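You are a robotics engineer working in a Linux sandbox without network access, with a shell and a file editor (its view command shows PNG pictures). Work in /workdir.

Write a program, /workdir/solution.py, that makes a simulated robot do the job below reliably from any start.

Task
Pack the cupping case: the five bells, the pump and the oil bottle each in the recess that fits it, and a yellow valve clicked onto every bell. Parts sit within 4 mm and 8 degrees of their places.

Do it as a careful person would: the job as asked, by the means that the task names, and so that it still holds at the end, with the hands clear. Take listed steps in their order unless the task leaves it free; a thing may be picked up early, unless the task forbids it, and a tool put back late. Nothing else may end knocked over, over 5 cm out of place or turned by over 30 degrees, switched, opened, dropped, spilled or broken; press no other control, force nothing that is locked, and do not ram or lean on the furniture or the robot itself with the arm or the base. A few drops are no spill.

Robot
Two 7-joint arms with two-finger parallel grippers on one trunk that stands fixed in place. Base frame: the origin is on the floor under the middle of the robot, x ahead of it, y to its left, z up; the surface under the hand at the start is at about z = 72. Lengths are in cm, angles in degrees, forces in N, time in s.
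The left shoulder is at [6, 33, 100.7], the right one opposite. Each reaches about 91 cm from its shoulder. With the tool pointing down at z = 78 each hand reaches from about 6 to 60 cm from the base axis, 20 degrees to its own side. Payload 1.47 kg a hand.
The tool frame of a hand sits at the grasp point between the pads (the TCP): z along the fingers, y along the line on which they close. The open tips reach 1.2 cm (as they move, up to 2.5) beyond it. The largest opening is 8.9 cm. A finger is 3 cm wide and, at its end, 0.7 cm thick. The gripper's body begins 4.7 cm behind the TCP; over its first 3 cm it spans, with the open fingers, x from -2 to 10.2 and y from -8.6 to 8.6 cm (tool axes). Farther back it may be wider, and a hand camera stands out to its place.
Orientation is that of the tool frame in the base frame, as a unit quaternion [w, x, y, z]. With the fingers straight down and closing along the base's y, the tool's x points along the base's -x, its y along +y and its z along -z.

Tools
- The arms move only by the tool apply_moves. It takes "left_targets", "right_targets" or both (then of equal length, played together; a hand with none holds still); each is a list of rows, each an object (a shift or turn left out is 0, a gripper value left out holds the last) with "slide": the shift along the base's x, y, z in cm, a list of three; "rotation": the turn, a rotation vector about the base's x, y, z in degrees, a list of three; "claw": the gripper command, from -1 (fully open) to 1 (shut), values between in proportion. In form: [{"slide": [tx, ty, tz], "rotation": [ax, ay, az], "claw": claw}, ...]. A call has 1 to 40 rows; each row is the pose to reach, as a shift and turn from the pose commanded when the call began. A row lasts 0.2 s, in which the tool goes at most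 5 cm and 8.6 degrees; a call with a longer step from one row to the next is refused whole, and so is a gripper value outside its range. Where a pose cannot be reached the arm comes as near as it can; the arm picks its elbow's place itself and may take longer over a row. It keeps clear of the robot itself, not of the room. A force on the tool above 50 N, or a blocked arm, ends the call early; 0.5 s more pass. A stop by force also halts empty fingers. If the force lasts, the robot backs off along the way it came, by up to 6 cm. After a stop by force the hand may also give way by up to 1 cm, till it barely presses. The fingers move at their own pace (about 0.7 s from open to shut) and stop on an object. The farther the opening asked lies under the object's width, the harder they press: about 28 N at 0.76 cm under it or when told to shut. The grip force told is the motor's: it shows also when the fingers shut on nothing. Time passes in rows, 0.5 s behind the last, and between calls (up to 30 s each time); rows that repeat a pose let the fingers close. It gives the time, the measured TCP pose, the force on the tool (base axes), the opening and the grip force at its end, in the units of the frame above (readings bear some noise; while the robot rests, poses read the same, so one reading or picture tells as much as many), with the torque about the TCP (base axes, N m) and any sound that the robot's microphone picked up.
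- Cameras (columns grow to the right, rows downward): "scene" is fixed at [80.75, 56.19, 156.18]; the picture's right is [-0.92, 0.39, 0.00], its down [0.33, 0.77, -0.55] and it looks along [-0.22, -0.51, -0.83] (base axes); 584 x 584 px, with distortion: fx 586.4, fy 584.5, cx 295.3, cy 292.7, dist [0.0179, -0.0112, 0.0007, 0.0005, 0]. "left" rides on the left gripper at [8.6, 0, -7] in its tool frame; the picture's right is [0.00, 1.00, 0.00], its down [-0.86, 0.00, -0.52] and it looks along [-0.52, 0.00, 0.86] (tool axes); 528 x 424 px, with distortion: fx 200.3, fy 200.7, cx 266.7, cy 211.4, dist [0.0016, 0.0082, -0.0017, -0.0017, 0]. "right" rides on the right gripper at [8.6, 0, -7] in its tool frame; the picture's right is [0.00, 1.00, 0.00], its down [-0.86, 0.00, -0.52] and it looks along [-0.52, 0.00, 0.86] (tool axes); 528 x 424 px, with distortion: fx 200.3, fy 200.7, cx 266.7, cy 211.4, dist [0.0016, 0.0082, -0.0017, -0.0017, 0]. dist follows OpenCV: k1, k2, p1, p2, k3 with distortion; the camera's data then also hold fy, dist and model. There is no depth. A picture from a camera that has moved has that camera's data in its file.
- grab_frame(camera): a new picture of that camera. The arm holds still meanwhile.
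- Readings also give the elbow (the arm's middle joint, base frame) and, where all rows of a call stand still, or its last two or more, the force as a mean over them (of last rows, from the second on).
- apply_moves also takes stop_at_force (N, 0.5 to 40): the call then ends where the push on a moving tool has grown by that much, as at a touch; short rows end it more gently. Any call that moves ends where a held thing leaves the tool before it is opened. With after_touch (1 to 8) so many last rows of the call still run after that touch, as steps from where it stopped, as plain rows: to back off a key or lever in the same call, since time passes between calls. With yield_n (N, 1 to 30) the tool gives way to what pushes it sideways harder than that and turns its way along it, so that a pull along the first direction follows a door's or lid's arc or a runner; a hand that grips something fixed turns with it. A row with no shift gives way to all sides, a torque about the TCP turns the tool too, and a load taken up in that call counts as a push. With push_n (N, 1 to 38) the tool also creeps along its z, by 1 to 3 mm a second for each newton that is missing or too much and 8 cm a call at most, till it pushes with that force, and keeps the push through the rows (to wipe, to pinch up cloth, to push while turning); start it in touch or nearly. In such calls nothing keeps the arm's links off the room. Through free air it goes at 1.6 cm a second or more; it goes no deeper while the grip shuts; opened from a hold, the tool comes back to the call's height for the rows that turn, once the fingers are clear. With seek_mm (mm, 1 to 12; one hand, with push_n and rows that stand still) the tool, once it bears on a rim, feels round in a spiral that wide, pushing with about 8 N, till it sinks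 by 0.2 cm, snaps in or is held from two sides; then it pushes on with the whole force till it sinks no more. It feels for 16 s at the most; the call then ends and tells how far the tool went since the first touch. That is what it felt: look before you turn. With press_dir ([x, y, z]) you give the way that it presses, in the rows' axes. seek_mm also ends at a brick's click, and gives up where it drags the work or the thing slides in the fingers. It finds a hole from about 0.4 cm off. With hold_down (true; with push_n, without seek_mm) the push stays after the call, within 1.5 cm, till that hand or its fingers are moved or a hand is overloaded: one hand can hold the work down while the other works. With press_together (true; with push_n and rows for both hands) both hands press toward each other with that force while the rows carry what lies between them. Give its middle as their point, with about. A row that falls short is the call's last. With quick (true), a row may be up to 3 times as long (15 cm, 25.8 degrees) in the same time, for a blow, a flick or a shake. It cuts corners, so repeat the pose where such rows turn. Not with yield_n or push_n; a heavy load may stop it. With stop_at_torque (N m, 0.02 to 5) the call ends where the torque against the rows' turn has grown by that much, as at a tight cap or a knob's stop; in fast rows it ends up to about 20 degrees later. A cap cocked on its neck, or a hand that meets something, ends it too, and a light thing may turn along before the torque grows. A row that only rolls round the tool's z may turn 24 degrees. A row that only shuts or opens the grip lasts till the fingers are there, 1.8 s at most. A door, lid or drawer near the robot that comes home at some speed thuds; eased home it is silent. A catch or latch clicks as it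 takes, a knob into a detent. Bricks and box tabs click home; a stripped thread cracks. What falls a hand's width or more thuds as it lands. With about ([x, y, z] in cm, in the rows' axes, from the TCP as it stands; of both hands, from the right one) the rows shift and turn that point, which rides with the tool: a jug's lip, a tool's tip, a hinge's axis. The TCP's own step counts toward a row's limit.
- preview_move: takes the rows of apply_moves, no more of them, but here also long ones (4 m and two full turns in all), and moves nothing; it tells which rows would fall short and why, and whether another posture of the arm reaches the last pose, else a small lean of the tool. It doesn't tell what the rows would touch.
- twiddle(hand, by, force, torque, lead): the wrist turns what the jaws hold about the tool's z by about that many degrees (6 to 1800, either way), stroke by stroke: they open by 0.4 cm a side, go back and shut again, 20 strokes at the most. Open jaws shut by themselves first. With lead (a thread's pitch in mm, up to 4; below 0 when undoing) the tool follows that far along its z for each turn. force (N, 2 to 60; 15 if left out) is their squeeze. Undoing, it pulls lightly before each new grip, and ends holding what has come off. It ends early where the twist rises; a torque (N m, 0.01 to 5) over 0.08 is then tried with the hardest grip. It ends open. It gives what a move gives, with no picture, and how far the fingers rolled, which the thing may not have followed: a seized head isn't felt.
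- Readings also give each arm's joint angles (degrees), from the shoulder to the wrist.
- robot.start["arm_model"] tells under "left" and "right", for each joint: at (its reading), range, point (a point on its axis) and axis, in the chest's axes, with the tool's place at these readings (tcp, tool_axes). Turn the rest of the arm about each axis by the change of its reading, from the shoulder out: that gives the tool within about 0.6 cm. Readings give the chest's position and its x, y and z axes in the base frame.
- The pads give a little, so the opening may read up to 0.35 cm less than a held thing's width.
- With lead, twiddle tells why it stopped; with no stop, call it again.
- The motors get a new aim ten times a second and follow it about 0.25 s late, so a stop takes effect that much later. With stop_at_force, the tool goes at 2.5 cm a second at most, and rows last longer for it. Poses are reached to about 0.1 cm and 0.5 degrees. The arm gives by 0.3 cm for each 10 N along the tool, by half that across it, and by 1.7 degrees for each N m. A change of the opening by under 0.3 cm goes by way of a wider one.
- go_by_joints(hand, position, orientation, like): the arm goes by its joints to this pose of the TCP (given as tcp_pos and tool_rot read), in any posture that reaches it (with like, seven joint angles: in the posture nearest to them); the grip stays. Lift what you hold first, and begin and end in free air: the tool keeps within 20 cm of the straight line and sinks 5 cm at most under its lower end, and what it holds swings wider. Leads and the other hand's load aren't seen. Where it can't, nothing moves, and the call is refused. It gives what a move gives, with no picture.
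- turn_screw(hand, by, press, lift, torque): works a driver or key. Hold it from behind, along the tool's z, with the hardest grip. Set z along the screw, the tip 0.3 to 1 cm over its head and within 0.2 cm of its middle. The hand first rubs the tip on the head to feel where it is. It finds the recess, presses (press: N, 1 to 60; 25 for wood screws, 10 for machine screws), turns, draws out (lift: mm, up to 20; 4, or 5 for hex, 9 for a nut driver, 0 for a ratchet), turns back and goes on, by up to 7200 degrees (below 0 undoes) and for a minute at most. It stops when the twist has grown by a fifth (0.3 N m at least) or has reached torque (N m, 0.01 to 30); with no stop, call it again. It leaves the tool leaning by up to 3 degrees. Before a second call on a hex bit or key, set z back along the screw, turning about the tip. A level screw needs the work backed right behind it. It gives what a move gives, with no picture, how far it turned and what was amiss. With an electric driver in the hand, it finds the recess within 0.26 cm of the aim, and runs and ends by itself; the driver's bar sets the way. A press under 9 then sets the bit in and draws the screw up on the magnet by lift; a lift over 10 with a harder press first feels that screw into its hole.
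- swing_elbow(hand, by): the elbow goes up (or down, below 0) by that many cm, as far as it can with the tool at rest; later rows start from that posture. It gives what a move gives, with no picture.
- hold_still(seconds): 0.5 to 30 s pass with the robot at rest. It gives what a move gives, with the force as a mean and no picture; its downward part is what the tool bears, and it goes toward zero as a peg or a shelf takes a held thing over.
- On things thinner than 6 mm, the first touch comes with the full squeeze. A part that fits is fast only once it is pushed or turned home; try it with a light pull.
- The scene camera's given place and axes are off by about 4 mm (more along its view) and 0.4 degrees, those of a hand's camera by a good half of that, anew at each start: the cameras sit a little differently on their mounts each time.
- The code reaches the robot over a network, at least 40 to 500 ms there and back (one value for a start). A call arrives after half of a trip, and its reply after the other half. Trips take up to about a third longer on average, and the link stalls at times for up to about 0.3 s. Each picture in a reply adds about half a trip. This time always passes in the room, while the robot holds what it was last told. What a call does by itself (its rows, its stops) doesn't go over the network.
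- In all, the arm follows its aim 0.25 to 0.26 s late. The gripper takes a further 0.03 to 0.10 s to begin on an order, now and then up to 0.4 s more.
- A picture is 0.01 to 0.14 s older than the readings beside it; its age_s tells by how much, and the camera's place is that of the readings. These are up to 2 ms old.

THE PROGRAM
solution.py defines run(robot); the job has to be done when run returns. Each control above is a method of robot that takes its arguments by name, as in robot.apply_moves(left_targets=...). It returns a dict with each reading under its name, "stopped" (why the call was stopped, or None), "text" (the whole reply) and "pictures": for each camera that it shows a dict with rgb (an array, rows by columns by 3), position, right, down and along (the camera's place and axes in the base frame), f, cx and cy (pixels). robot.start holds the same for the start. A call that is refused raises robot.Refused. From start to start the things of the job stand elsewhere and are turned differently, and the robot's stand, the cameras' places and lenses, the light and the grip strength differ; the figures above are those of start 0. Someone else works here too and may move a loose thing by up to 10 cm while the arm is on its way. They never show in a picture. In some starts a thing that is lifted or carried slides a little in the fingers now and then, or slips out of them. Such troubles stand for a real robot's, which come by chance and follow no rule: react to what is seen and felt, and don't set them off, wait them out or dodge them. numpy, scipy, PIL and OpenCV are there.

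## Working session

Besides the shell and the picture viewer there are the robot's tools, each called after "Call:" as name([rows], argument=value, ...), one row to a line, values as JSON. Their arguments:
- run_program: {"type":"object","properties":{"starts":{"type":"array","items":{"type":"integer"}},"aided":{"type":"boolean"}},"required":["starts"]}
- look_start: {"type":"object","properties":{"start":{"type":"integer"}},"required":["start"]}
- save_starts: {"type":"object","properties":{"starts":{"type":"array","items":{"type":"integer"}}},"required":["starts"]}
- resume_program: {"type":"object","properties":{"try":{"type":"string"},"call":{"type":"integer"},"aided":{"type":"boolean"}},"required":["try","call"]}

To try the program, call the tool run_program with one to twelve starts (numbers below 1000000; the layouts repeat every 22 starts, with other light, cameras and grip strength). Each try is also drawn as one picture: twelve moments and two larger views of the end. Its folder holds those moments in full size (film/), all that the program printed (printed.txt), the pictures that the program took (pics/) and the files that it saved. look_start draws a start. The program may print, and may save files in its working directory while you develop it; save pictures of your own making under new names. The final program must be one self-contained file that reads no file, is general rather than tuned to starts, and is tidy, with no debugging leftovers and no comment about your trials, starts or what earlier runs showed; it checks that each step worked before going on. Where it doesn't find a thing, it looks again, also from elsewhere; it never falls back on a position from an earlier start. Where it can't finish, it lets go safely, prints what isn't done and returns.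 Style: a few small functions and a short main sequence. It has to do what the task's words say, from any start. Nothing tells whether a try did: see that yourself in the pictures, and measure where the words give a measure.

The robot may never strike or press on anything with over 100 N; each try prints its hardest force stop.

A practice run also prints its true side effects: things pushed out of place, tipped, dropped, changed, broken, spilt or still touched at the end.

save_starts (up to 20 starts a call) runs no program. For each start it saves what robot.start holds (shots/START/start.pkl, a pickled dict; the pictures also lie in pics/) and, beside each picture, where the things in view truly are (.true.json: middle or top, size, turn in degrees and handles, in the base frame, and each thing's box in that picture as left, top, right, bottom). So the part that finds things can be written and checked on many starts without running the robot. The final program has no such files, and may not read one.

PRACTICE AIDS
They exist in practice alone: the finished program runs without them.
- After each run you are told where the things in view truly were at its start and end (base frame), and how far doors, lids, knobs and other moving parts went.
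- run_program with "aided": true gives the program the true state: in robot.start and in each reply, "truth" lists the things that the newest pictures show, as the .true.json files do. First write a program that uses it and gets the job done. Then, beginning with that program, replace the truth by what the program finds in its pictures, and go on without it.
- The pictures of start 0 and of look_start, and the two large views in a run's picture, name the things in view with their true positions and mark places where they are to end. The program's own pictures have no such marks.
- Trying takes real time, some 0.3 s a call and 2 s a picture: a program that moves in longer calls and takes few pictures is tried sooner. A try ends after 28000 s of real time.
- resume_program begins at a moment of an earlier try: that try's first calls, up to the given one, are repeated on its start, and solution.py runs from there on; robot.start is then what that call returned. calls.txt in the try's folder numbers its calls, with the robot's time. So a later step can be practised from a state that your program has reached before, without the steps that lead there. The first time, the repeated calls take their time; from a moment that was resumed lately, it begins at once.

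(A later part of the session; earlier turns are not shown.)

```bash
cd /workdir; sed -n 520,860p dev/main.py
```

```text
    """The standing poses and a few that cover most of the part's colours, with anchor (a place on its axis) near seed."""
    across = np.linspace(-1.8, 1.8, 7) if thorough else (-0.3, 0.3)
    along = np.linspace(-3, 3, 7) if kind is PUMP else across if thorough else (-0.5, 0, 0.5)
    shifts = grid(across, across, along).reshape(-1, 3) - anchor * UP
    poses, score = pose(seed, kind.rests)[:, None] @ pose(shifts), 0
    for colours, rings in kind.pieces:
        middle = rings.mean((0, 1))
        labels = labels_at(views, carry(poses, np.concatenate([middle + (rings[:, ::4].reshape(-1, 3) - middle) * scale for scale in (0.45, 0.85)])))
        score += (share(labels, colours) - share(labels, GROUND & ~colours)).mean(-1) * np.ptp(rings, axis=(0, 1)).prod() ** 0.3
    best = np.argsort(-score.max(1))[:None if kind is VALVE else 8 if thorough else 3 if kind in (BOTTLE, PUMP) else 1]
    standing = np.flatnonzero(kind.rests[:, 2, 2] == 1)
    return [poses[k, score[k].argmax()] for k in {*standing, *best}]


def interpretations(views, kind, start, floor):
    """A part fitted freely from start, and one fitted as resting on the floor in the way that start does."""
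    def gap(at):
        points = carry(at, kind.points)
        return (points[:, 2] - height_at(floor, points)).min()

    def doubt(at):
        """A valve's edges alone tell little of how it lies. It mostly stands, and on level ground it cannot keep a lean."""
        if kind is not VALVE:
            return 0
        level = np.ptp(height_at(floor, carry(at, kind.points))) == 0
        return mismatch(views, kind, at) + 0.04 * (lean(at) > 45) + 0.2 * (level and abs(lean(kind.rests) - lean(at)).min() > 3)

    free = fit(views, kind, start, [1, 1, 1, 15, 15, 15])
    resting = pose(free[:3, 3], start[:3, :3])
    resting = fit(views, kind, raised(resting, -gap(resting)), [1, 1, 0.02, 0.3, 0.3, 20])
    sunk = max(0, -gap(free) - 0.15)
    return [Part(kind, free, views, 0.07 + 0.5 * sunk + doubt(free)), Part(kind, resting, views, 0.14 * (kind is PUMP) + doubt(resting))]


def candidates_near(views, kind, seed, anchor, floor, thorough):
    """The ways in which a part of this kind may lie near seed; a thorough search looks farther, and for bells with a valve on too."""
    shapes = SHAPES[kind] if thorough else [kind]
    return [part for shape in shapes for start in guesses(views, shape, seed, anchor, thorough) for part in interpretations(views, shape, start, floor)]


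def seated(views, kind, goal):
    """A part fitted close to its goal; a bell may have its valve on."""
    spread = [0.2, 0.2, 0.3, 8, 8, 2] if kind is VALVE and len(views) > 1 else [0.2, 0.2, 0.03, 1, 1, 2]
    return max((Part(shape, fit(views, shape, goal, spread), views) for shape in SHAPES[kind]), key=lambda part: part.score)


def distinct(candidates):
    """The best candidates that do not overlap, no more of a kind than there are."""
    parts = []
    for part in sorted(candidates, key=lambda part: -part.score):
        apart = all(distance(part.at, other.at) > (0.75 * min(part.kind.width, other.kind.width)) + 0.3 * abs(part.kind.width - other.kind.width) for other in parts)
        least, count = (0.27, len(BELLS)) if part.kind is VALVE else (0.33, 1)
        if part.score > least and apart and sum(other.kind is part.kind for other in parts) < count:
            parts.append(part)
    return parts


def find_parts(views, case, leads, floor):
    """Fits the parts in their seats and at the leads, and searches thoroughly for those that are not seen well by then."""
    candidates, sure = [seated(near, kind, case @ seat) for kind, seat in SEATS.items() if (near := nearest(views, case @ seat))], []
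    for thorough in (False, True):
        for kind, seed, anchor in leads:
            near = nearest(views, pose(seed))
            if len(near) > 1 and not any(part.kind is kind or distance(part.at, pose(seed)) < part.kind.width / 2 for part in sure):
                candidates += candidates_near(near, kind, seed, anchor, floor, thorough)
        sure = [part for part in distinct(candidates) if part.score > part.kind.sure]
    necks = [part.at @ VALVE_SEAT for part in distinct(candidates) if part.kind in BELLS.values()]
    return distinct(candidates + [seated(near, VALVE, neck) for neck in necks if (near := nearest(views, neck))])


class Table:
    """What a survey shows: the case, the ground, the cloths and the parts."""

    def __init__(self, views, case):
        self.case, self.ground = case, ground_heights(views, case)
        self.floor = cv2.erode(self.ground, disc(0.25))
        for view in views:
            view.ground = self.ground
        points = grid(np.arange(26, case[0, 3] + 31, 0.5), case[1, 3] + np.arange(-52, 52, 0.5), TABLE + np.arange(0.25, 10.5, 0.5))
        labels = labels_at(views, points)
        self.cloth, low = cloth_heights(points, labels, self.ground), points[0, 0, :, 2] < TABLE + VALVE.width
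        hems = cloth_heights(points[:, :, low], labels[..., low], self.ground)
        bare = np.where(low, height_at(hems, points), height_at(self.cloth, points)) == 0
        solid = (share(labels, GROUND) < 0.3) & bare & (points[..., 2] > height_at(self.floor, points))
        leads = [(kind, seed, anchor) for kinds, colour, anchor, *size in CLUES for seed in peaks(points, share(labels, colour) * solid, *size) for kind in kinds]
        self.parts = find_parts(views, case, leads, self.floor)

    def heights(self, without=()):
        tops = np.zeros_like(self.ground)
        rings = [carry(part.at, piece) for part in self.parts if part not in without for _, piece in part.kind.pieces]
        for section in sorted((piece[k:k + 2] for piece in rings for k in range(len(piece) - 1)), key=lambda section: section[..., 2].max()):
            draw(tops, section, section[..., 2].max())
        return np.maximum(self.ground, tops)

    def airspace(self):
        return cv2.dilate(np.maximum(self.heights(), self.cloth), disc(2.5))

    def surroundings(self, part):
        """Height maps of all but this part, grown by each of the margins, and of the cloths."""
        heights = self.heights([part, self.valve_on(part)])
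        return np.dstack([cv2.dilate(heights, disc(margin)) + 0.6 * margin for margin in MARGINS] + [self.cloth])

    def free_spot(self, part):
        """A flat, roomy place on the table that both hands reach."""
        heights = np.maximum(self.heights([part]), self.cloth)
        level = ndimage.distance_transform_edt(cv2.morphologyEx(heights, cv2.MORPH_GRADIENT, disc(0.25)) == 0) * CELL
        room = ndimage.distance_transform_edt(heights < BOARD_TOP + 0.1) * CELL
        score = level.clip(0, 4.5) + 0.6 * room.clip(0, 11) - 0.15 * np.linalg.norm(PLAN - 45 * X, axis=2)
        best = np.unravel_index(np.where(PLAN[..., 0] > self.case[0, 3] - 29, score, -np.inf).argmax(), score.shape)
        return PLAN[best] + heights[best] * UP

    def part_at(self, kind, goal, limits=SNUGLY):
        return next((part for part in self.parts if part.kind is kind and (misfit(kind, part.at, goal) < limits).all()), None)

    def valve_on(self, part):
        return self.part_at(VALVE, part.at @ VALVE_SEAT, ROUGHLY) if part.kind in BELLS.values() else None

    def goal(self, job):
        """The pose that a job's part is to end in; None for a valve whose bell is not packed yet."""
        if job.kind is not VALVE:
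            return self.case @ SEATS[job.kind]
        bell = self.part_at(job.bell, self.case @ SEATS[job.bell])
        return bell and pose(bell.at[:3, 3]) @ VALVE_SEAT

    def is_done(self, job):
        return self.goal(job) is not None and self.part_at(job.kind, self.goal(job)) is not None

    def jobs_left(self):
        return [job for job in JOBS if not self.is_done(job)]

    def loose(self, kind):
        """The parts of a kind, less the valves that are on a bell."""
        mounted = [self.valve_on(part) for part in self.parts]
        return [part for part in self.parts if part.kind is kind and part not in mounted]

    def stranded(self):
        """The loose parts so far back that the packed bells could put them out of reach."""
        places = {part: (part.at - self.case)[:2, 3] for kind in (*SEATS, VALVE) for part in self.loose(kind)}
        return [part for part, (x, y) in places.items() if (x > 11 and abs(y) < 18) or (part.kind is VALVE and x > 4 and abs(y) < 25)]

    def follow(self, view, arm, job):
        """Corrects the poses of the case and of a job's bell from a close view."""
        bell = job.bell and self.part_at(job.bell, self.case @ SEATS[job.bell])
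        case, _, agreeing = fit_case([view], self.case, dict.fromkeys(SHOULDERS, arm.mount), 0.001)
        if agreeing < 40 or distance(case, self.case) > 0.8:
            raise Trouble("the case has moved")
        self.case = case
        if bell:
            bell.at = seated([view], job.bell, case @ SEATS[job.bell]).at
        if self.goal(job) is None:
            raise Trouble(f"the {job.bell.name} has moved")


Job = namedtuple("Job", "name kind bell")
JOBS = [Job(f"{kind.name} into its recess", kind, None) for kind in SEATS] + [Job(f"valve onto the {kind.name}", VALVE, kind) for kind in BELLS.values()]


# The arms

def bearing(hand, tools):
    return np.degrees(np.arctan2(tools[..., 1, 3] - SHOULDERS[hand][1], tools[..., 0, 3] - SHOULDERS[hand][0]))


def twist_of(hand, tools):
    """The tool's heading, counted from the line out from the shoulder."""
    heading = np.degrees(np.arctan2(tools[..., 1, 0] + tools[..., 0, 1], tools[..., 0, 0] - tools[..., 1, 1]))
    return (heading - bearing(hand, tools) + 180) % 360 - 180


def route(hand, start, end, pace):
    """Poses from start to end, eased and at most pace cm apart, in which the wrist never twists through its back."""
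    ends = np.array([start, end])
    headings = bearing(hand, ends) + twist_of(hand, ends)
    first, last = np.c_[ends[:, :3, 3], turn_vector(ends[:, :3, :3] @ DOWNWARD @ turn(UP, -headings)), headings]
    change = last - first
    length = max(np.linalg.norm(change[:3]) / pace, (np.linalg.norm(change[3:6]) + abs(change[6])) / 7)
    shares = np.r_[0, np.convolve(np.ones(int(length) + 1), np.ones(3)).cumsum()]
    steps = first + shares[:, None] / shares[-1] * change
    return pose(steps[:, :3], turn(steps[:, 3:6], 1) @ turn(UP, steps[:, 6]) @ DOWNWARD)


def reach_of(hand, tools, rise=0):
    """How far the arm is stretched from shoulder to wrist; with a rise, the least while the tool goes up that much."""
    wrist = tools[..., :3, 3] - 24.7 * tools[..., :3, 2] - SHOULDERS[hand]
    return np.hypot(np.clip(0, wrist[..., 2], wrist[..., 2] + rise), np.hypot(wrist[..., 0], wrist[..., 1]) - 7.6)


def within_reach(hand, tool, limit):
    """The tool moved in or out till the arm is neither stretched past limit nor folded up."""
    reach = reach_of(hand, tool)
    return pose(unit(SHOULDERS[hand] - tool[:3, 3]) * [1, 1, 0] * (reach - np.clip(reach, 28, limit))) @ tool


def headroom(points, case):
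    """How far these points may rise before they near the cabinet that hangs behind the case."""
    return (CABINET_BOTTOM + 1.5 * (case[0, 3] + CABINET_FRONT - points[..., 0]).clip(0) - points[..., 2]).min(-1)


def drawn_back(tool, height):
    """The tool raised by about this height without the fingers sweeping sideways."""
    closing = tool[:3, 1]
    return pose(height * (UP - closing[2] * closing)) @ tool


class Arm:
    def __init__(self, robot, hand):
        self.robot, self.hand, self.side, self.reading = robot, hand, np.sign(SHOULDERS[hand][1]), robot.start
        self.home, self.gains, self.mount = pose([40, 40 * self.side, 100], pointing(0, 10)), np.ones(3), np.zeros(6)
        self.clicked = False

    @property
    def tool(self):
        return pose(self.reading[f"{self.hand}_tcp_pos"], Rotation.from_quat(np.roll(self.reading[f"{self.hand}_tool_rot"], -1)).as_matrix())

    @property
    def opening(self):
        return self.reading[f"{self.hand}_width"]

    def holds(self):
        return self.opening > 0.4 and self.reading[f"{self.hand}_finger_force"] > 5

    def touches(self):
        return bool(self.reading["stopped"]) or np.linalg.norm(self.reading[f"{self.hand}_ft_force"]) > 4

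    def rows(self, start, path):
        shifts, turns = path[:, :3, 3] - start[:3, 3], turn_vector(path[:, :3, :3] @ start[:3, :3].T)
        return {f"{self.hand}_targets": [{"slide": shift.tolist(), "rotation": vector.tolist()} for shift, vector in zip(shifts, turns)]}

    def play(self, path, **options):
        start = self.tool
        for part in np.array_split(path, -(-len(path) // 24)):
            self.reading, start = self.robot.apply_moves(**self.rows(start, part), **options), part[-1]
            self.clicked |= "snap" in self.reading["text"]
            if self.reading["stopped"]:
                return

    def glide(self, target, pace=2.5, **options):
        self.play(route(self.hand, self.tool, target, pace)[1:], **options)

    def creep(self, target, tolerance=0.17):
        """Goes slowly to a pose and makes up for what it misses it by. Tells whether the way was free."""
        aim = target
        for _ in range(4):
            self.glide(aim, 0.45, stop_at_force=5)
            if self.touches() or distance(self.tool, target) < tolerance:
                break
            aim = pose(0.3 * (self.tool - target)[:3, 3]) @ target
        return not self.touches()

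    def travel(self, target, case, airspace=None, load=np.zeros((0, 3))):
        """Goes to a pose, or to the nearest above it, high enough to clear the table's things."""
        path = route(self.hand, self.tool, target, 3)
        points = carry(path, np.r_[hand_points(round(self.opening, 1)), load])
        needed = ((TALLEST if airspace is None else height_at(airspace, points)) + 1.2 - points[..., 2]).max(1)
        lifts = np.maximum(needed, np.minimum(TALLEST_PART + 1.2 - points[..., 2].min(1), headroom(points, case))).clip(0)
        steps = np.arange(len(path))
        path[:, 2, 3] += (lifts - 1.5 * (abs(steps - steps[:, None]) - 1).clip(0)).max(1)
        path = np.array([within_reach(self.hand, tool, 63) for tool in path])
        if distance(self.tool, path[0]) > 0.5:
            self.glide(path[0])
        if not self.reading["stopped"]:
            self.play(path[1:])
        if self.reading["stopped"] or distance(self.tool, path[-1]) > 3:
            raise Trouble(self.reading["stopped"] or f"the {self.hand} hand fell short")

    def can_reach(self, stations):
        ends = [self.tool, *stations]
        path = np.concatenate([route(self.hand, start, end, 3)[::-8][::-1] for start, end in zip(ends, ends[1:])])
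        return f"{self.hand} hand would fall short" not in self.robot.preview_move(**self.rows(self.tool, path[-40:]))

    def grip(self, opening):
        self.reading = self.robot.apply_moves(**{f"{self.hand}_targets": [{"claw": float(np.clip(1 - 2 * opening / OPEN, -1, 1))}]})

    def unwind(self):
        """Takes the parked pose in the posture that leaves the wrist the most room."""
        if distance(self.tool, self.home) > 3 or abs(np.subtract(self.reading[f"{self.hand}_joint angles"], PARKED_JOINTS)).max() > 45:
            self.glide(raised(self.tool, max(0, 98 - self.tool[2, 3])))
            orientation = np.roll(Rotation.from_matrix(self.home[:3, :3]).as_quat(), 1)
            self.reading = self.robot.go_by_joints(hand=self.hand, position=self.home[:3, 3].tolist(), orientation=orientation.tolist(), like=PARKED_JOINTS)

    def park(self, case):
        if case is not None and distance(self.tool, self.home) > 3:
            with suppress(Trouble):
                self.travel(self.home, case)
        self.unwind()

    def photograph(self):
        return dict(self.robot.grab_frame(camera=self.hand)["pictures"][self.hand], hand=self.hand, tool=self.tool, opening=self.opening)

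    def look(self, table):
        return View(self.photograph(), self.gains, self.mount, table.ground)


# Looking the table over

def glance(arms):
    """The rough pose of the case, from high above the table's near edge."""
    for arm in arms:
        for heading in (0, 35 * arm.side):
            arm.glide(pose([46, 10 * arm.side, 97], pointing(heading, 45)))
            picture = arm.photograph()
            with suppress(Trouble):
                case, half = rectangle_of([View(picture, colour_gains([picture]), arm.mount)], RED, CASE_TOP)
                if half.prod() > 80:
                    arm.park(case)
                    return case
        arm.glide(arm.home)
    raise Trouble("the case is not in sight")


def survey(arms, case, jitter):
    """Looks the table over with both hands; jitter moves the viewpoints about."""
    views = []
    for arm in arms:
        pictures = []
        for x, y, z, twist, tilt in SURVEY + jitter * RANDOM.uniform(-1, 1, (len(SURVEY), 5)) * [3, 4, 1.5, 20, 5]:
            place = pose([case[0, 3] + x, case[1, 3] + arm.side * y, z])
            arm.travel(within_reach(arm.hand, pose(place[:3, 3], pointing(bearing(arm.hand, place) + twist, tilt)), 59), case)
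            pictures.append(arm.photograph())
        arm.park(case)
        arm.gains = colour_gains(pictures)
        views += [View(picture, arm.gains, np.zeros(6)) for picture in pictures]
    rough, mounts = rectangle_of(views, RED, CASE_TOP)[0], {arm.hand: np.zeros(6) for arm in arms}
    case = max((fit_case(views, start, mounts, 0.001) for start in (case, rough, rough @ pose(axes=turn(UP, 180)))), key=lambda found: found[2])[0]
    case, mounts, _ = fit_case(views, case, mounts)
    for arm in arms:
        arm.mount = mounts[arm.hand]
    return Table(views, case)


# Choosing a grasp

class Move(namedtuple("Move", "arm width grasp start end job")):
    """A part's way from start to end in one grasp; without a job, it ends at a free spot."""

    def is_feasible(self):
        pick, place = self.start @ self.grasp, self.end @ self.grasp
        return self.arm.can_reach([drawn_back(pick, HOVER), pick, drawn_back(pick, HOVER), raised(place, HOVER), place])


def strain(hand, tools):
```

```bash
cd /workdir; sed -n 860,1170p dev/main.py
```

```text
def strain(hand, tools):
    """How awkward these tool poses are for an arm; infinite where it cannot take them."""
    tilt, roll = np.degrees(np.arctan2(tools[..., 2, 0], -tools[..., 2, 2])), np.degrees(np.arcsin(tools[..., 2, 1].clip(-1, 1)))
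    twist, stretch, fold = twist_of(hand, tools), reach_of(hand, tools) - 57, 30 - reach_of(hand, tools, 15)
    cost = ((tilt - 20) / 40) ** 2 + (roll / 12) ** 2 + (twist / 120) ** 2 + (np.maximum(stretch, fold).clip(0) / 4) ** 2
    return np.where((tilt > -41) & (tilt < 71) & (abs(roll) < 27) & (abs(twist) < 140) & (stretch < 6.5) & (fold < 6), cost, np.inf)


def crowding(tools, width, surroundings, case):
    """How near the hand comes to other things in these poses; infinite where it would touch something hard."""
    points = carry(tools.astype(np.float32), hand_points(width).astype(np.float32))
    depths = (height_at(surroundings, points) - points[..., 2:]).clip(0, 2)
    cost = (depths[..., 1:3].max(1) / 0.3).clip(0, 1) @ MARGIN_COSTS + 0.04 * depths[..., 3].sum(1)
    return np.where(depths[..., 0].any(1) | (headroom(points, case) < 4), np.inf, cost)


def holding_costs(arms, kind, at, surroundings, case):
    """For each arm and grasp, the least cost of holding a part at this pose, and the part's spin that gives it."""
    tools = (at @ kind.spins)[:, None, None] @ kind.grasps
    costs = np.array([strain(arm.hand, tools) for arm in arms]) + kind.grasp_costs / 2
    for width in np.unique(kind.grasp_widths):
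        usable = np.argwhere(np.isfinite(costs).any(0) & (kind.grasp_widths == width)[:, None])
        for batch in np.array_split(usable, len(usable) // 1000 + 1):
            costs[(slice(None), *batch.T)] += crowding(tools[tuple(batch.T)], width, surroundings, case)
    return costs.min(1), costs.argmin(1)


def options(arms, table, part, job, staged, skew):
    """The first moves toward the case, each with the cost of the whole way, by a free spot if staged.

    With a skew, the fingers close that many degrees off the part's own heading, and turn it as they do.
    """
    kind, surroundings = part.kind, table.surroundings(part)
    goal = table.goal(job) if job else table.case @ SEATS.get(kind, SEATS[BELLS[5.1]] @ VALVE_SEAT)
    poses = [nudged(part.at, np.r_[0, 0, 0, skew * UP]), raised(goal, DROPS.get(kind, 0))]
    if staged:
        spot = table.free_spot(part)
        poses += [pose(spot - (kind.points @ axes[2]).min() * UP, axes) for axes in kind.stops if lean(part.at) > 45 or lean(axes) == 0]
    costs, spins = zip(*(holding_costs(arms, kind, at, surroundings, table.case) for at in poses))
    steps = np.array([[(one + other).min() + 3 for other in costs] for one in costs])
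    remaining = np.where(np.arange(len(poses)) == 1, 0, np.inf)
    for _ in range(3):
        remaining[1:] = np.minimum(remaining, (steps + remaining).min(1))[1:]
    totals = costs[0] + np.array(costs) + remaining[:, None, None, None]
    for target, side, angle in np.argwhere(np.isfinite(totals).any(3)):
        grasp = side, angle, totals[target, side, angle].argmin()
        start, end = (poses[k] @ kind.spins[spins[k][grasp]] for k in (0, target))
        if job or target > 1:
            yield totals[target][grasp], Move(arms[side], kind.grasp_widths[angle], kind.grasps[grasp[1:]], start, end, job if target == 1 else None)


def plan(arms, table, part, job, daring):
    """The best first move that an arm can really make, or None; daring lets chance have a say."""
    for staged, skew in [(False, 0)] + [(True, skew) for skew in (0, 10, -10, 20, -20)]:
        ranked = sorted(options(arms, table, part, job, staged, skew), key=lambda option: option[0] + daring * RANDOM.random())
        for cost, move in ranked[:25]:
            if (staged or cost < 6 + daring) and move.is_feasible():
                return move


# Moving a part

def reconsider(part, at, views, floor, daring):
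    """Updates a part that is thought to be at this pose from views, the first of which is fresh."""
    for thorough in (False, True):
        others = candidates_near(views, part.kind, at[:3, 3], 0, floor, thorough)
        best = max(interpretations(views, part.shape, at, floor) + others, key=lambda found: found.score - 0.03 * (found in others))
        part.shape, part.views, part.at = best.shape, views, fit(views[:1], best.shape, best.at, [0.2, 0.2, 0.05, 1.5, 1.5, 1.5])
        if support(views[:1], part.shape, part.at) > part.kind.least_score(daring):
            return
    raise Trouble(f"the {part.kind.name} is not where it was")


def reach_for(arms, table, part, job, daring):
    """Brings a hand over the part, and plans anew as long as the closer view changes the part's pose."""
    for _ in range(4):
        move = plan(arms, table, part, job, daring)
        if move is None:
            return None
        for arm in arms:
            if arm is not move.arm:
                arm.park(table.case)
        move.arm.travel(drawn_back(move.start @ move.grasp, HOVER), table.case, table.airspace())
        before = part.at
        reconsider(part, before, [move.arm.look(table), *part.views[:4]], table.floor, daring)
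        change = part.at @ np.linalg.inv(before)
        move = move._replace(start=change @ move.start)
        if distance(part.at, before) < 0.4 and np.linalg.norm(turn_vector(change[:3, :3])) < 7 and move.is_feasible():
            return move
    raise Trouble(f"the {part.kind.name} is hard to make out")


def take_hold(move, kind):
    arm, pick = move.arm, move.start @ move.grasp
    arm.grip(move.width + FINGER_ROOM)
    above = carry(move.start, kind.points)[:, 2].max() + 0.6 - carry(pick, hand_points(move.width))[:, 2].min()
    if not (arm.creep(drawn_back(pick, above)) and arm.creep(pick)):
        raise Trouble(f"something is in the way to the {kind.name}")
    arm.grip(move.width - 1.2)
    if not arm.holds() or abs(arm.opening - move.width + 0.05) > 0.3:
        raise Trouble(f"the fingers did not close on the {kind.name}")


def pick_up(move, kind):
    """Grips the part and lifts it; returns its pose in the hand."""
    take_hold(move, kind)
    held = np.linalg.inv(move.arm.tool) @ move.start
    held[1, 3] = 0
    move.arm.glide(raised(move.arm.tool, 3), 1)
    return held


def in_hand(view, part, tool, held, daring):
    """The part's pose in the hand, allowing for it to have slid; None if the view does not show it, or if it has swung far."""
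    across = unit(np.cross(tool[:3, 1], UP))
    frame = np.c_[across, tool[:3, 1], np.cross(across, tool[:3, 1])]
    shapes, swing, handicap = ([VALVE, SHADED_VALVE], 1.5, 0.2) if part.kind is VALVE else ([part.shape], 12, 0.08)
    fits = [Part(shape, fit([view], shape, tool @ held, [0.1, 0.03, 0.1, 1, 1.5, 1], frame), [view]) for shape in shapes]
    for ahead, up in ((0, 0), (0, -0.6), (0, -1.2), (0, 0.6), (0.6, 0), (-0.6, 0)):
        start = pose(ahead * across + up * UP) @ tool @ held
        slid = fit([view], part.shape, start, [0.4 if ahead else 0.12, 0.03, 0.12 if ahead else 0.6, 1, swing, 1], frame)
        fits.append(Part(part.shape, slid, [view], handicap + 0.1 * abs(ahead)))
    best = max(fits, key=lambda found: found.score)
    plausible = best.score > part.kind.least_score(daring) and lean(np.linalg.inv(tool @ held) @ best.at) < 15
    return np.linalg.inv(tool) @ best.at if plausible else None


def bring(move, table, part, held, daring):
    """Carries the part over its place, looks at both, and returns the tool pose that puts it there."""
    arm, kind, place, load = move.arm, part.kind, move.end @ move.grasp, carry(held, part.kind.points)
    arm.travel(pose(HOVER * UP - 3 * unit(place[:3, 0] * [1, 1, 0])) @ place, table.case, table.airspace(), load)
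    if not arm.holds():
        raise Trouble(f"the {kind.name} slipped out of the fingers")
    view, end = arm.look(table), move.end
    if move.job:
        before = table.goal(move.job)
        table.follow(view, arm, move.job)
        end = raised(table.goal(move.job) @ np.linalg.inv(before) @ end, -DROPS.get(kind, 0))
    seen = in_hand(view, part, arm.tool, held, daring)
    if seen is None:
        arm.travel(pose(arm.tool[:3, 3] + 3 * UP, pointing(bearing(arm.hand, arm.tool), 20)), table.case, table.airspace(), load)
        seen = in_hand(arm.look(table), part, arm.tool, held, daring)
    if seen is None:
        raise Trouble(f"the {kind.name} does not lie in the hand as it should")
    place = end @ np.linalg.inv(seen)
    arm.travel(raised(place, 3), table.case, table.airspace(), load)
    return place


def press(arm, force, depth):
    """Pushes straight down, about depth far, till this force is met."""
    arm.glide(raised(arm.tool, -depth - force / 8), 0.2, stop_at_force=force)


def push_in(arm, kind, place):
    """Pushes the held part down toward its seat, and tells whether it went in."""
    def height():
        return arm.tool[2, 3] - place[2, 3]

    press(arm, 3, height())
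    if kind is VALVE:
        press(arm, 15, height())
        if not arm.clicked and height() < 0.75:
            press(arm, 25, height())
        return arm.clicked
    if kind is not PUMP and height() > 0.4:
        press(arm, 9, height())
    return height() < 0.9


def insert(arm, kind, place):
    """Lowers the held part into its seat; if it meets a rim, it is lifted and tried a little to the side."""
    entry, arm.clicked = 1.0 if kind is VALVE else CASE_TOP - RECESS_FLOOR, False
    for shift in SEARCH:
        aim = pose(shift) @ place
        if arm.creep(raised(aim, entry + 0.3), 0.09):
            arm.creep(raised(aim, entry - 0.2), 0.12)
        if not arm.holds():
            raise Trouble(f"the {kind.name} slipped out of the fingers")
        if push_in(arm, kind, place):
            return
        arm.glide(raised(arm.tool, 0.6), 0.45)
    raise Trouble(f"the {kind.name} does not go in")


def level_pump(arms, table):
    """Presses on both ends of the pump's handle, which could otherwise stay wedged askew in its slot."""
    top = table.case @ pose([*HANDLE_SLOT[:2], 1 + tip_depth(2.6)])
    arm, tool = min(((arm, top @ pose(axes=pointing(heading, 0))) for arm in arms for heading in (90, -90)), key=lambda way: strain(way[0].hand, way[1]))
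    arm.travel(raised(tool, HOVER), table.case, table.airspace())
    arm.grip(2.6)
    arm.creep(raised(tool, 1.5))
    press(arm, 10, 1.5)
    level = arm.tool[2, 3] < tool[2, 3] + 0.35
    let_go(arm)
    arm.park(table.case)
    if not level:
        raise Trouble("the pump's handle stands proud")


def press_home(arms, table, valve, job, daring):
    """Takes hold of a valve that sits askew or high on its bell, and pushes it down firmly."""
    valve.at = table.goal(job)
    move = plan(arms, table, valve, job, daring)
    if move is None:
        raise Trouble("a valve that sits askew is out of reach")
    move.arm.travel(drawn_back(move.start @ move.grasp, HOVER), table.case, table.airspace())
    try:
        take_hold(move, VALVE)
        press(move.arm, 28, 0.5)
    finally:
        let_go(move.arm)
    move.arm.park(table.case)


def let_go(arm):
    arm.grip(arm.opening + FINGER_ROOM * arm.holds())
    arm.glide(drawn_back(arm.tool, HOVER), 1.5)
    arm.grip(OPEN)


def transfer(move, table, part, daring):
    """Carries out one move and checks by eye where the part has come to lie."""
    arm, kind, valve = move.arm, part.kind, table.valve_on(part)
    try:
        held = pick_up(move, kind)
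        table.parts.remove(part)
        place = bring(move, table, part, held, daring)
        if move.job:
            insert(arm, kind, place)
        elif arm.creep(raised(place, 0.5)):
            press(arm, 3, 0.5)
    except Trouble:
        if arm.holds() and distance(arm.tool, move.start @ move.grasp) > 1:
            arm.travel(drawn_back(move.start @ move.grasp, HOVER), table.case)
            arm.creep(move.start @ move.grasp)
        raise
    finally:
        let_go(arm)
    table.parts.append(part)
    if move.job:
        placed = seated([arm.look(table)], kind, table.goal(move.job))
        part.at, part.views = placed.at, placed.views
        if placed.score < 0.3 or not table.is_done(move.job):
            raise Trouble(f"the {kind.name} is not in its place")
    else:
        reconsider(part, move.end, [arm.look(table)], table.floor, daring)
    if valve:
        valve.at = part.at @ VALVE_SEAT
    arm.park(table.case)


def work_on(arms, table, job, daring):
    """Does one job, if there is a way to it."""
    if job.bell and (valve := table.part_at(VALVE, table.goal(job), ROUGHLY)):
        press_home(arms, table, valve, job, daring)
        return
    if job.kind is PUMP and daring % 2 == 0 and table.part_at(PUMP, table.goal(job), ROUGHLY):
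        level_pump(arms, table)
        return
    if not table.loose(job.kind):
        raise Trouble(f"no loose {job.kind.name} is in sight")
    for part in sorted(table.loose(job.kind), key=lambda part: -part.at[2, 2]):
        for _ in range(4):
            move = reach_for(arms, table, part, job, daring)
            if move is None:
                break
            transfer(move, table, part, daring)
            if move.job:
                if job.kind is PUMP:
                    level_pump(arms, table)
                return


def fetch_forward(arms, table, daring):
    """Sets the parts that lie behind the case down in front of it."""
    for part in table.stranded():
        if move := reach_for(arms, table, part, None, daring):
            transfer(move, table, part, daring)


def run(robot):
    arms, case, table, setbacks = [Arm(robot, hand) for hand in SHOULDERS], None, None, Counter()
    for arm in arms:
        arm.unwind()
    for attempt in range(ROUNDS + 1):
        job = None
        try:
            case = glance(arms) if case is None else case
            table = survey(arms, case, attempt > 0)
            case, left = table.case, table.jobs_left()
            if not left or attempt == ROUNDS:
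                break
            if left[0].kind in BELLS.values() and setbacks[None] < 4:
                fetch_forward(arms, table, setbacks[None])
            for job in sorted(left, key=lambda job: setbacks[job] // 2):
                if table.goal(job) is not None:
                    work_on(arms, table, job, setbacks[job])
        except (Trouble, robot.Refused) as trouble:
            print(f"Looking again: {trouble}.")
            setbacks[job] += 1
        for arm in arms:
            with suppress(robot.Refused):
                arm.park(case)
    left = table.jobs_left() if table else JOBS
    print("Not done: " + "; ".join(job.name for job in left) if left else "The case is packed.")
```

```bash
cd /workdir; cat dev/t34.py; echo ------; cat dev/util.py; echo ------; cat dev/dev_solution.py; echo ------; cat dev/chaos_solution.py; echo -----; cat dev/wrap.py; echo -----; cat dev/chaos.py; nproc; free -g
```

```text
from util import *
def last(run): return int(sorted(glob.glob(f'/workdir/runs/{run}/views/table*.pkl'))[-1][-7:-4])
def case_of(s):
    R=f'028_start{s}'; n=last(R); T=tb(R,n); part=T.loose(VALVE)[0]; job=[j for j in T.jobs_left() if j.kind is VALVE][0]; return R,n,T,part,job
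if __name__=='__main__':
  ims=[];maps=[]
  for s in (1101,1104,1105,1106):
    R,n,T,part,job=case_of(s); S=T.surroundings(part)
    c0,_=holding_costs(ARMS,VALVE,part.at,S,T.case); c1,_=holding_costs(ARMS,VALVE,T.goal(job),S,T.case)
    m=plan(ARMS,T,part,job,0)
    print(s,part.at[:3,3],part.at[:3,2],'pick',np.isfinite(c0).sum(),'goal',np.isfinite(c1).sum(),'spot',T.free_spot(part),m and (m.arm.hand,m.job is not None))
    V,case=sv(R,n); near=nearest(V,part.at); ims.append(np.hstack([show(v,VALVE,part.at,260,zoom=6) for v in near[:4]]+[cv2.resize(cv2.getRectSubPix(hmap(T),(65,65),tuple((np.array(T.ground.shape)-1-(part.at[:2,3]-CORNER)/CELL)[::-1])),(260,260),interpolation=0)]))
  cv2.imwrite('/workdir/v/a.png',np.vstack(ims)[...,::-1])
------
import sys,pickle,glob,time; sys.path[:0]=['/workdir/dev','/workdir']
import numpy as np,cv2
from types import SimpleNamespace
from crop import sheet
import main as M
from main import *
np.set_printoptions(precision=2,suppress=True,linewidth=170,legacy='1.25')
PAL={1:(0,0,0),2:(190,150,100),4:(40,60,160),8:(200,0,0),16:(0,220,220),32:(255,255,255),64:(255,255,0),128:(255,120,0),256:(0,160,0),512:(255,0,255)}
LUT=np.zeros((1025,3),np.uint8)
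for k,v in PAL.items(): LUT[k]=v
STARTS=(0,3,4,6,9,11,17,18,27,31,36,37)
def load(s): return pickle.load(open(f'/workdir/runs/007_start{s}/log.pkl','rb'))
def mkviews(L):
    g={cam:colour_gains([P for P in L if P['cam']==cam and P['tag'] in('survey','case')]) for cam in('left','right')}
    V=[]
    for P in L:
        if P['cam']=='scene': continue
        v=View(dict(P,hand=P['cam'],tool=pose(*P['tool']),opening=P['width']),g[P['cam']],np.zeros(6)); v.tag=P['tag']; V.append(v)
    C=[v for v in V if v.tag in ('survey','case')]
    case,m,n=fit_case(C,rectangle_of(C,RED,CASE_TOP)[0],{'left':np.zeros(6),'right':np.zeros(6)})
    G=ground_heights(C,case)
    for v in V: v.mount(m[v.hand]); v.ground=G
    return V,C,case
def truths(L):
    T={}
    for P in L:
        for t in P['truth']: T[(t['name'],tuple(t.get('centre',[0])))]=t
    return list(T.values())
def kind_of(t):
    n=t['name']
    return BELLS[t['size'][0]] if 'bell' in n else VALVE if 'valve' in n else BOTTLE if 'bottle' in n else PUMP if 'pump' in n else None
def tilt_of(kind,at): return np.degrees(np.arccos(np.clip(at[2,2] if kind is not PUMP else abs(at[2,1]),-1,1)))
def show(v,kind,at,size=300,lab=False,zoom=1.45):
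    c=at[:3,3]; H=np.ptp(kind.points,axis=0).max()
    u=v.project(c); k=size/(zoom*H*200/((c-v.place)@v.axes[:,2])); A=np.array([[k,0,size/2-k*u[0]],[0,k,size/2-k*u[1]]])
    im=cv2.warpAffine(v.rgb.clip(0,255).astype(np.uint8),A,(size,size),flags=cv2.INTER_CUBIC) if not lab else cv2.warpAffine(LUT[v.labels],A,(size,size),flags=0)
    for col,p,n in outlines(v,kind,at):
        e=find_edges(v,p,n,2,col)
        for q,o,ff,nn in zip(v.project(p),e.offsets,e.found,n):
            cv2.circle(im,tuple(((A@[*q,1])*8).round().astype(int)),8,(255,0,255) if not lab else (128,0,128),-1,16,3)
            if ff: cv2.circle(im,tuple(((A@[*(q+o*nn),1])*8).round().astype(int)),6,(0,255,0),-1,16,3)
    return im
def hmap(T):
    h=np.maximum(T.heights(),T.cloth)[::-1,::-1]
    return cv2.applyColorMap(((h-71.5)*22).clip(0,255).astype(np.uint8),cv2.COLORMAP_TURBO)[...,::-1]
KN={k.name:k for k in [*BELLS.values(),VALVE,BOTTLE,PUMP]}
@cache
def gr(run): return pickle.load(open(glob.glob(f'/workdir/runs/{run}/views/ground.pkl')[0],'rb'))[1]
def rv(run,n):
    P=pickle.load(open(glob.glob(f'/workdir/runs/{run}/views/%03d.pkl'%n)[0],'rb')); v=View(P,P['gains'],P['mount'],gr(run)); v.truth=P['truth']; v.tool=P['tool']; return v
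def img(v): return v.rgb.clip(0,255).astype(np.uint8)
def rh(run,n):
    k,tool,held=pickle.load(open(glob.glob(f'/workdir/runs/{run}/views/held%03d.pkl'%n)[0],'rb')); return KN[k],tool,held
def sv(run,n):
    """views, case and table pickle of the survey that ended with picture n"""
    d=glob.glob(f'/workdir/runs/{run}/views')[0]
    P=[pickle.load(open(d+'/%03d.pkl'%k,'rb')) for k in range(n-11,n+1)]
    case,ground,cloth,parts=pickle.load(open(d+'/table%03d.pkl'%n,'rb'))
    V=[]
    for h in('left','right'):
        ps=[p for p in P if p['hand']==h]; g=colour_gains(ps)
        for p in ps: v=View(p,g,np.zeros(6),ground); v.truth=p['truth']; V.append(v)
    case,m,_=fit_case(V,case,{'left':np.zeros(6),'right':np.zeros(6)})
    return V,case
def tb(run,n):
    case,ground,cloth,parts=pickle.load(open(glob.glob(f'/workdir/runs/{run}/views/table%03d.pkl'%n)[0],'rb'))
    T=Table.__new__(Table); T.case,T.ground,T.cloth=case,ground,cloth; T.floor=cv2.erode(ground,disc(.25)); T.parts=[]
    for k,at in parts:
        p=Part.__new__(Part); p.kind,p.at,p.views,p.score=KN[k],at,[],1; p.shape=p.kind; T.parts.append(p)
    return T
ARMS=[SimpleNamespace(hand=h,can_reach=lambda s:True) for h in SHOULDERS]
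def desc(h,t): return '[%5.1f %5.1f %4.1f] ti%4d ro%3d tw%4d re%5.1f'%(*t[:3,3],np.degrees(np.arctan2(t[2,0],-t[2,2])),np.degrees(np.arcsin(t[2,1])),M.twist_of(h,t),reach_of(h,t))
import json,os
from PIL import Image
def pic(run,n,opening=8.88):
    f=glob.glob(f'/workdir/runs/{run}/pics/{n:03d}_*.json')[0]; P=json.load(open(f)); P['rgb']=np.array(Image.open(f[:-4]+'png').convert('RGB'))
    cam=pose(P['position'],np.array([P[a] for a in('right','down','along')]).T)
    P['hand']=f.split('_')[-1][:-5]; P['opening']=opening; P['tool']=cam@np.linalg.inv(pose([8.6,0,-7],np.array([[0,1,0],[-.856,0,-.517],[-.517,0,.856]]).T)); return P
def numbers(run): return sorted(int(os.path.basename(f).split('_')[0]) for f in glob.glob(f'/workdir/runs/{run}/pics/*.json'))[3:]
def resurvey(run,ns):
    P=[pic(run,n) for n in ns]; V=[]
    for h in('left','right'):
        ps=[p for p in P if p['hand']==h]; g=colour_gains(ps); V+=[View(p,g,np.zeros(6)) for p in ps]
    z={'left':np.zeros(6),'right':np.zeros(6)}; rough=rectangle_of(V,RED,CASE_TOP)[0]
    case=max((fit_case(V,s,z,.001) for s in(rough,rough@pose(axes=turn(UP,180)))),key=lambda f:f[2])[0]
    return V,fit_case(V,case,z)[0]
------
import sys; sys.path.insert(0,'/workdir/dev')
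import wrap
def run(robot): wrap.go(robot)
------
import sys; sys.path.insert(0,'/workdir/dev')
import wrap,chaos
def run(robot): wrap.go(robot,patch=chaos.make(robot))
-----
import sys,os,time,pickle,traceback,shutil,importlib.util
import numpy as np
def load():
    shutil.copy('/workdir/dev/main.py','main_used.py')
    spec=importlib.util.spec_from_file_location('main','main_used.py'); M=importlib.util.module_from_spec(spec); spec.loader.exec_module(M); return M
np.set_printoptions(precision=2,suppress=True,linewidth=250,legacy='1.25')
def go(robot,entry='run',patch=None):
    M=load(); F=open('log.txt','w',buffering=1); S=dict(truth=None,n=0,calls=0,t=0,pics=[]); t00=time.time()
    def log(*a): print(*a,file=F)
    class Spy:
        Refused=robot.Refused; start=robot.start
        def __getattr__(s,name):
            f=getattr(robot,name)
            def call(**k):
                S['calls']+=1
                try: r=f(**k)
                except robot.Refused as e: log('  REFUSED',name,e); raise
                extra=[l[:200] for l in r['text'].split('\n') if not l.startswith(('time_s','left_','right_','chest','left joints','right joints','stops so far'))]
                if name=='grab_frame':
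                    S['truth']=r.get('truth')
                elif name=='preview_move':
                    if 'short' in r['text']: log('    preview',r['text'][:260].replace('\n',' | '))
                else:
                    h=k.get('hand') or ('left' if 'left_targets' in k else 'right'); rows=k.get(h+'_targets',[{}]); S['t']=r['time_s']
                    log('      #%d %.0fs'%(S['calls'],r['time_s']),h[0],name[:2],len(rows),np.array(rows[-1].get('slide',rows[-1].get('claw',0))),{a:b for a,b in k.items() if a in('stop_at_force','seek_mm','push_n')} or '','->',np.array(r[h+'_tcp_pos']),'F',r[h+'_ft_force'],'w',r[h+'_width'],r[h+'_finger_force'],np.round(r[h+'_joint angles']).astype(int) if len(rows)>8 or name[0]=='g' else '',('STOP '+r['stopped'][:70]) if r['stopped'] else '',[e for e in extra if not e.startswith('stopped')] or '')
                return r
            return call
    def tilt(kind,at): return np.degrees(np.arccos(np.clip(at[2,2] if kind is not M.PUMP else abs(at[2,1]),-1,1)))
    def kind_of(t):
        n=t['name']
        return M.BELLS[t['size'][0]] if 'bell' in n else M.VALVE if 'valve' in n else M.BOTTLE if 'bottle' in n else M.PUMP if 'pump' in n else None
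    def d(kind,at,T=None):
        s='%s %s t%.0f'%(kind.name,at[:3,3],tilt(kind,at))
        c=[t for t in (T or S['truth'] or []) if 'centre' in t and kind_of(t) is kind]
        if c:
            t=min(c,key=lambda t:np.linalg.norm(at[:3,3]-t['centre'])); s+=' ERR %s true t%s y%s'%(at[:3,3]-t['centre'],t['tilt'],t['yaw'])
        return s
    def desc(h,t):
        w=t[:3,3]-24.7*t[:3,2]-M.SHOULDERS[h]
        return '[%5.1f %5.1f %4.1f] ti%4d ro%3d tw%4d re%3d'%(*t[:3,3],np.degrees(np.arctan2(t[2,0],-t[2,2])),np.degrees(np.arcsin(t[2,1])),M.twist_of(h,t),np.hypot(w[2],np.hypot(w[0],w[1])-7.6))
    def hook(obj,name,after=None,before=None):
        f=getattr(obj,name,None)
        if f is None: return
        def g(*a,**k):
            if before: before(*a,**k)
            r=f(*a,**k)
            if after: after(r,*a,**k)
            return r
        setattr(obj,name,g)
    allT=[]
    def photo(r,arm):
        S['n']+=1; allT[:0]=S['truth'] or []; os.makedirs('views',exist_ok=True)
        pickle.dump(dict(r,gains=arm.gains,mount=arm.mount,truth=S['truth']),open('views/%03d.pkl'%S['n'],'wb')); log('    picture',S['n'])
    hook(M.Arm,'photograph',photo)
    def surveyed(T,arms,*a):
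        log('SURVEY case',T.case[:3,3],M.turn_vector(T.case[:3,:3]),[a.mount for a in arms],'real %.0f'%(time.time()-t00))
        pickle.dump((T.case,T.ground,T.cloth,[(p.kind.name,p.at) for p in T.parts]),open('views/ground.pkl','wb')); shutil.copy('views/ground.pkl','views/table%03d.pkl'%S['n'])
        for p in T.parts: log('   ',d(p.kind,p.at,allT),'s%.2f'%p.score)
        log('   left:',[j.name for j in M.JOBS if not T.is_done(j)])
    hook(M,'survey',surveyed,lambda *a: allT.clear())
    hook(M,'plan',lambda m,arms,table,part,*a: log('PLAN',d(part.kind,part.at,allT).split('ERR')[0],*(['NONE'] if m is None else [m.arm.hand,'w',m.width,desc(m.arm.hand,m.start@m.grasp),'->',desc(m.arm.hand,m.end@m.grasp),m.job.name if m.job else 'STAGE'])))
    hook(M,'reconsider',lambda r,part,*a: log('  seen',d(part.kind,part.at),'s%.2f'%M.support(part.views[:1],part.shape,part.at)))
    def inhand(r,view,part,tool,held,daring):
        kind=part.kind
        if r is None: log('  in hand NOT SEEN',d(kind,tool@held),'s%.2f'%M.support([view],kind,tool@held)); return
        c=r@np.linalg.inv(held)
        log('  in hand',d(kind,tool@r),'moved',r[:3,3]-held[:3,3],M.turn_vector(c[:3,:3]),'s%.2f'%M.support([view],kind,tool@r),'| expected',d(kind,tool@held),'s%.2f'%M.support([view],kind,tool@held))
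    hook(M,'in_hand',inhand,lambda view,part,tool,held,daring: pickle.dump((part.kind.name,tool,held),open('views/held%03d.pkl'%S['n'],'wb')))
    hook(M,'fit_case',lambda r,views,case,*a: len(views)==1 and log('  case',r[0][:3,3],'moved',r[0][:3,3]-case[:3,3],M.turn_vector(r[0][:3,:3])[2].round(2),'n',r[2]))
    hook(M,'seated',lambda r,views,kind,goal: len(views)==1 and log('  seated',d(kind,r.at),'off',r.at[:3,3]-goal[:3,3],'s%.2f'%r.score))
    hook(M,'insert',None,lambda arm,kind,place,*a: log('  insert',kind.name,place[:3,3]))
    def say(*a): log('PRINT',*a); print(*a)
    M.print=say
    if patch: patch(M,log,S)
    try: getattr(M,entry)(Spy())
    except Exception: log(traceback.format_exc()); raise
    print('pictures',S['n'],'calls',S['calls'],'robot %.0f s'%S['t'],'real %.0f s'%(time.time()-t00))
-----
import numpy as np
def make(robot,chance=0.33,most=3):
    R=np.random.default_rng(int(abs(np.dot(robot.start['left_tcp_pos']+robot.start['right_tcp_pos'],[1,7,31,101,997,13]))*100)+int(robot.start['pictures']['scene']['f']*1000))
    def patch(M,log,S):
        S['fuse']=None; S['drops']=0; play=M.Arm.play; pick=M.pick_up; letgo=M.let_go
        def pick_up(move,kind):
            held=pick(move,kind)
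            if S['drops']<most and R.random()<chance*(0.6 if kind is M.VALVE else 1): S['fuse']=int(R.integers(3,36)); S['what']=kind.name
            return held
        def let_go(arm): S['fuse']=None; letgo(arm)
        def chaotic(self,path,**options):
            if S['fuse'] is not None and self.holds():
                if S['fuse']<len(path):
                    k,w=S['fuse'],self.opening; S['fuse']=None; S['drops']+=1
                    if k: play(self,path[:k],**options)
                    log('PRINT CHAOS drop',S['what'],self.tool[:3,3]); print('  (practice drop: %s)'%S['what'])
                    self.grip(w+1.5); self.grip(max(0,w-1.2)); self.reading['stopped']='dropped'
                    return
                S['fuse']-=len(path)
            play(self,path,**options)
        M.Arm.play,M.pick_up,M.let_go=chaotic,pick_up,let_go
    return patch
2
               total        used        free      shared  buff/cache   available
Mem:               3           0           3           0           0           3
Swap:              0           0           0
```

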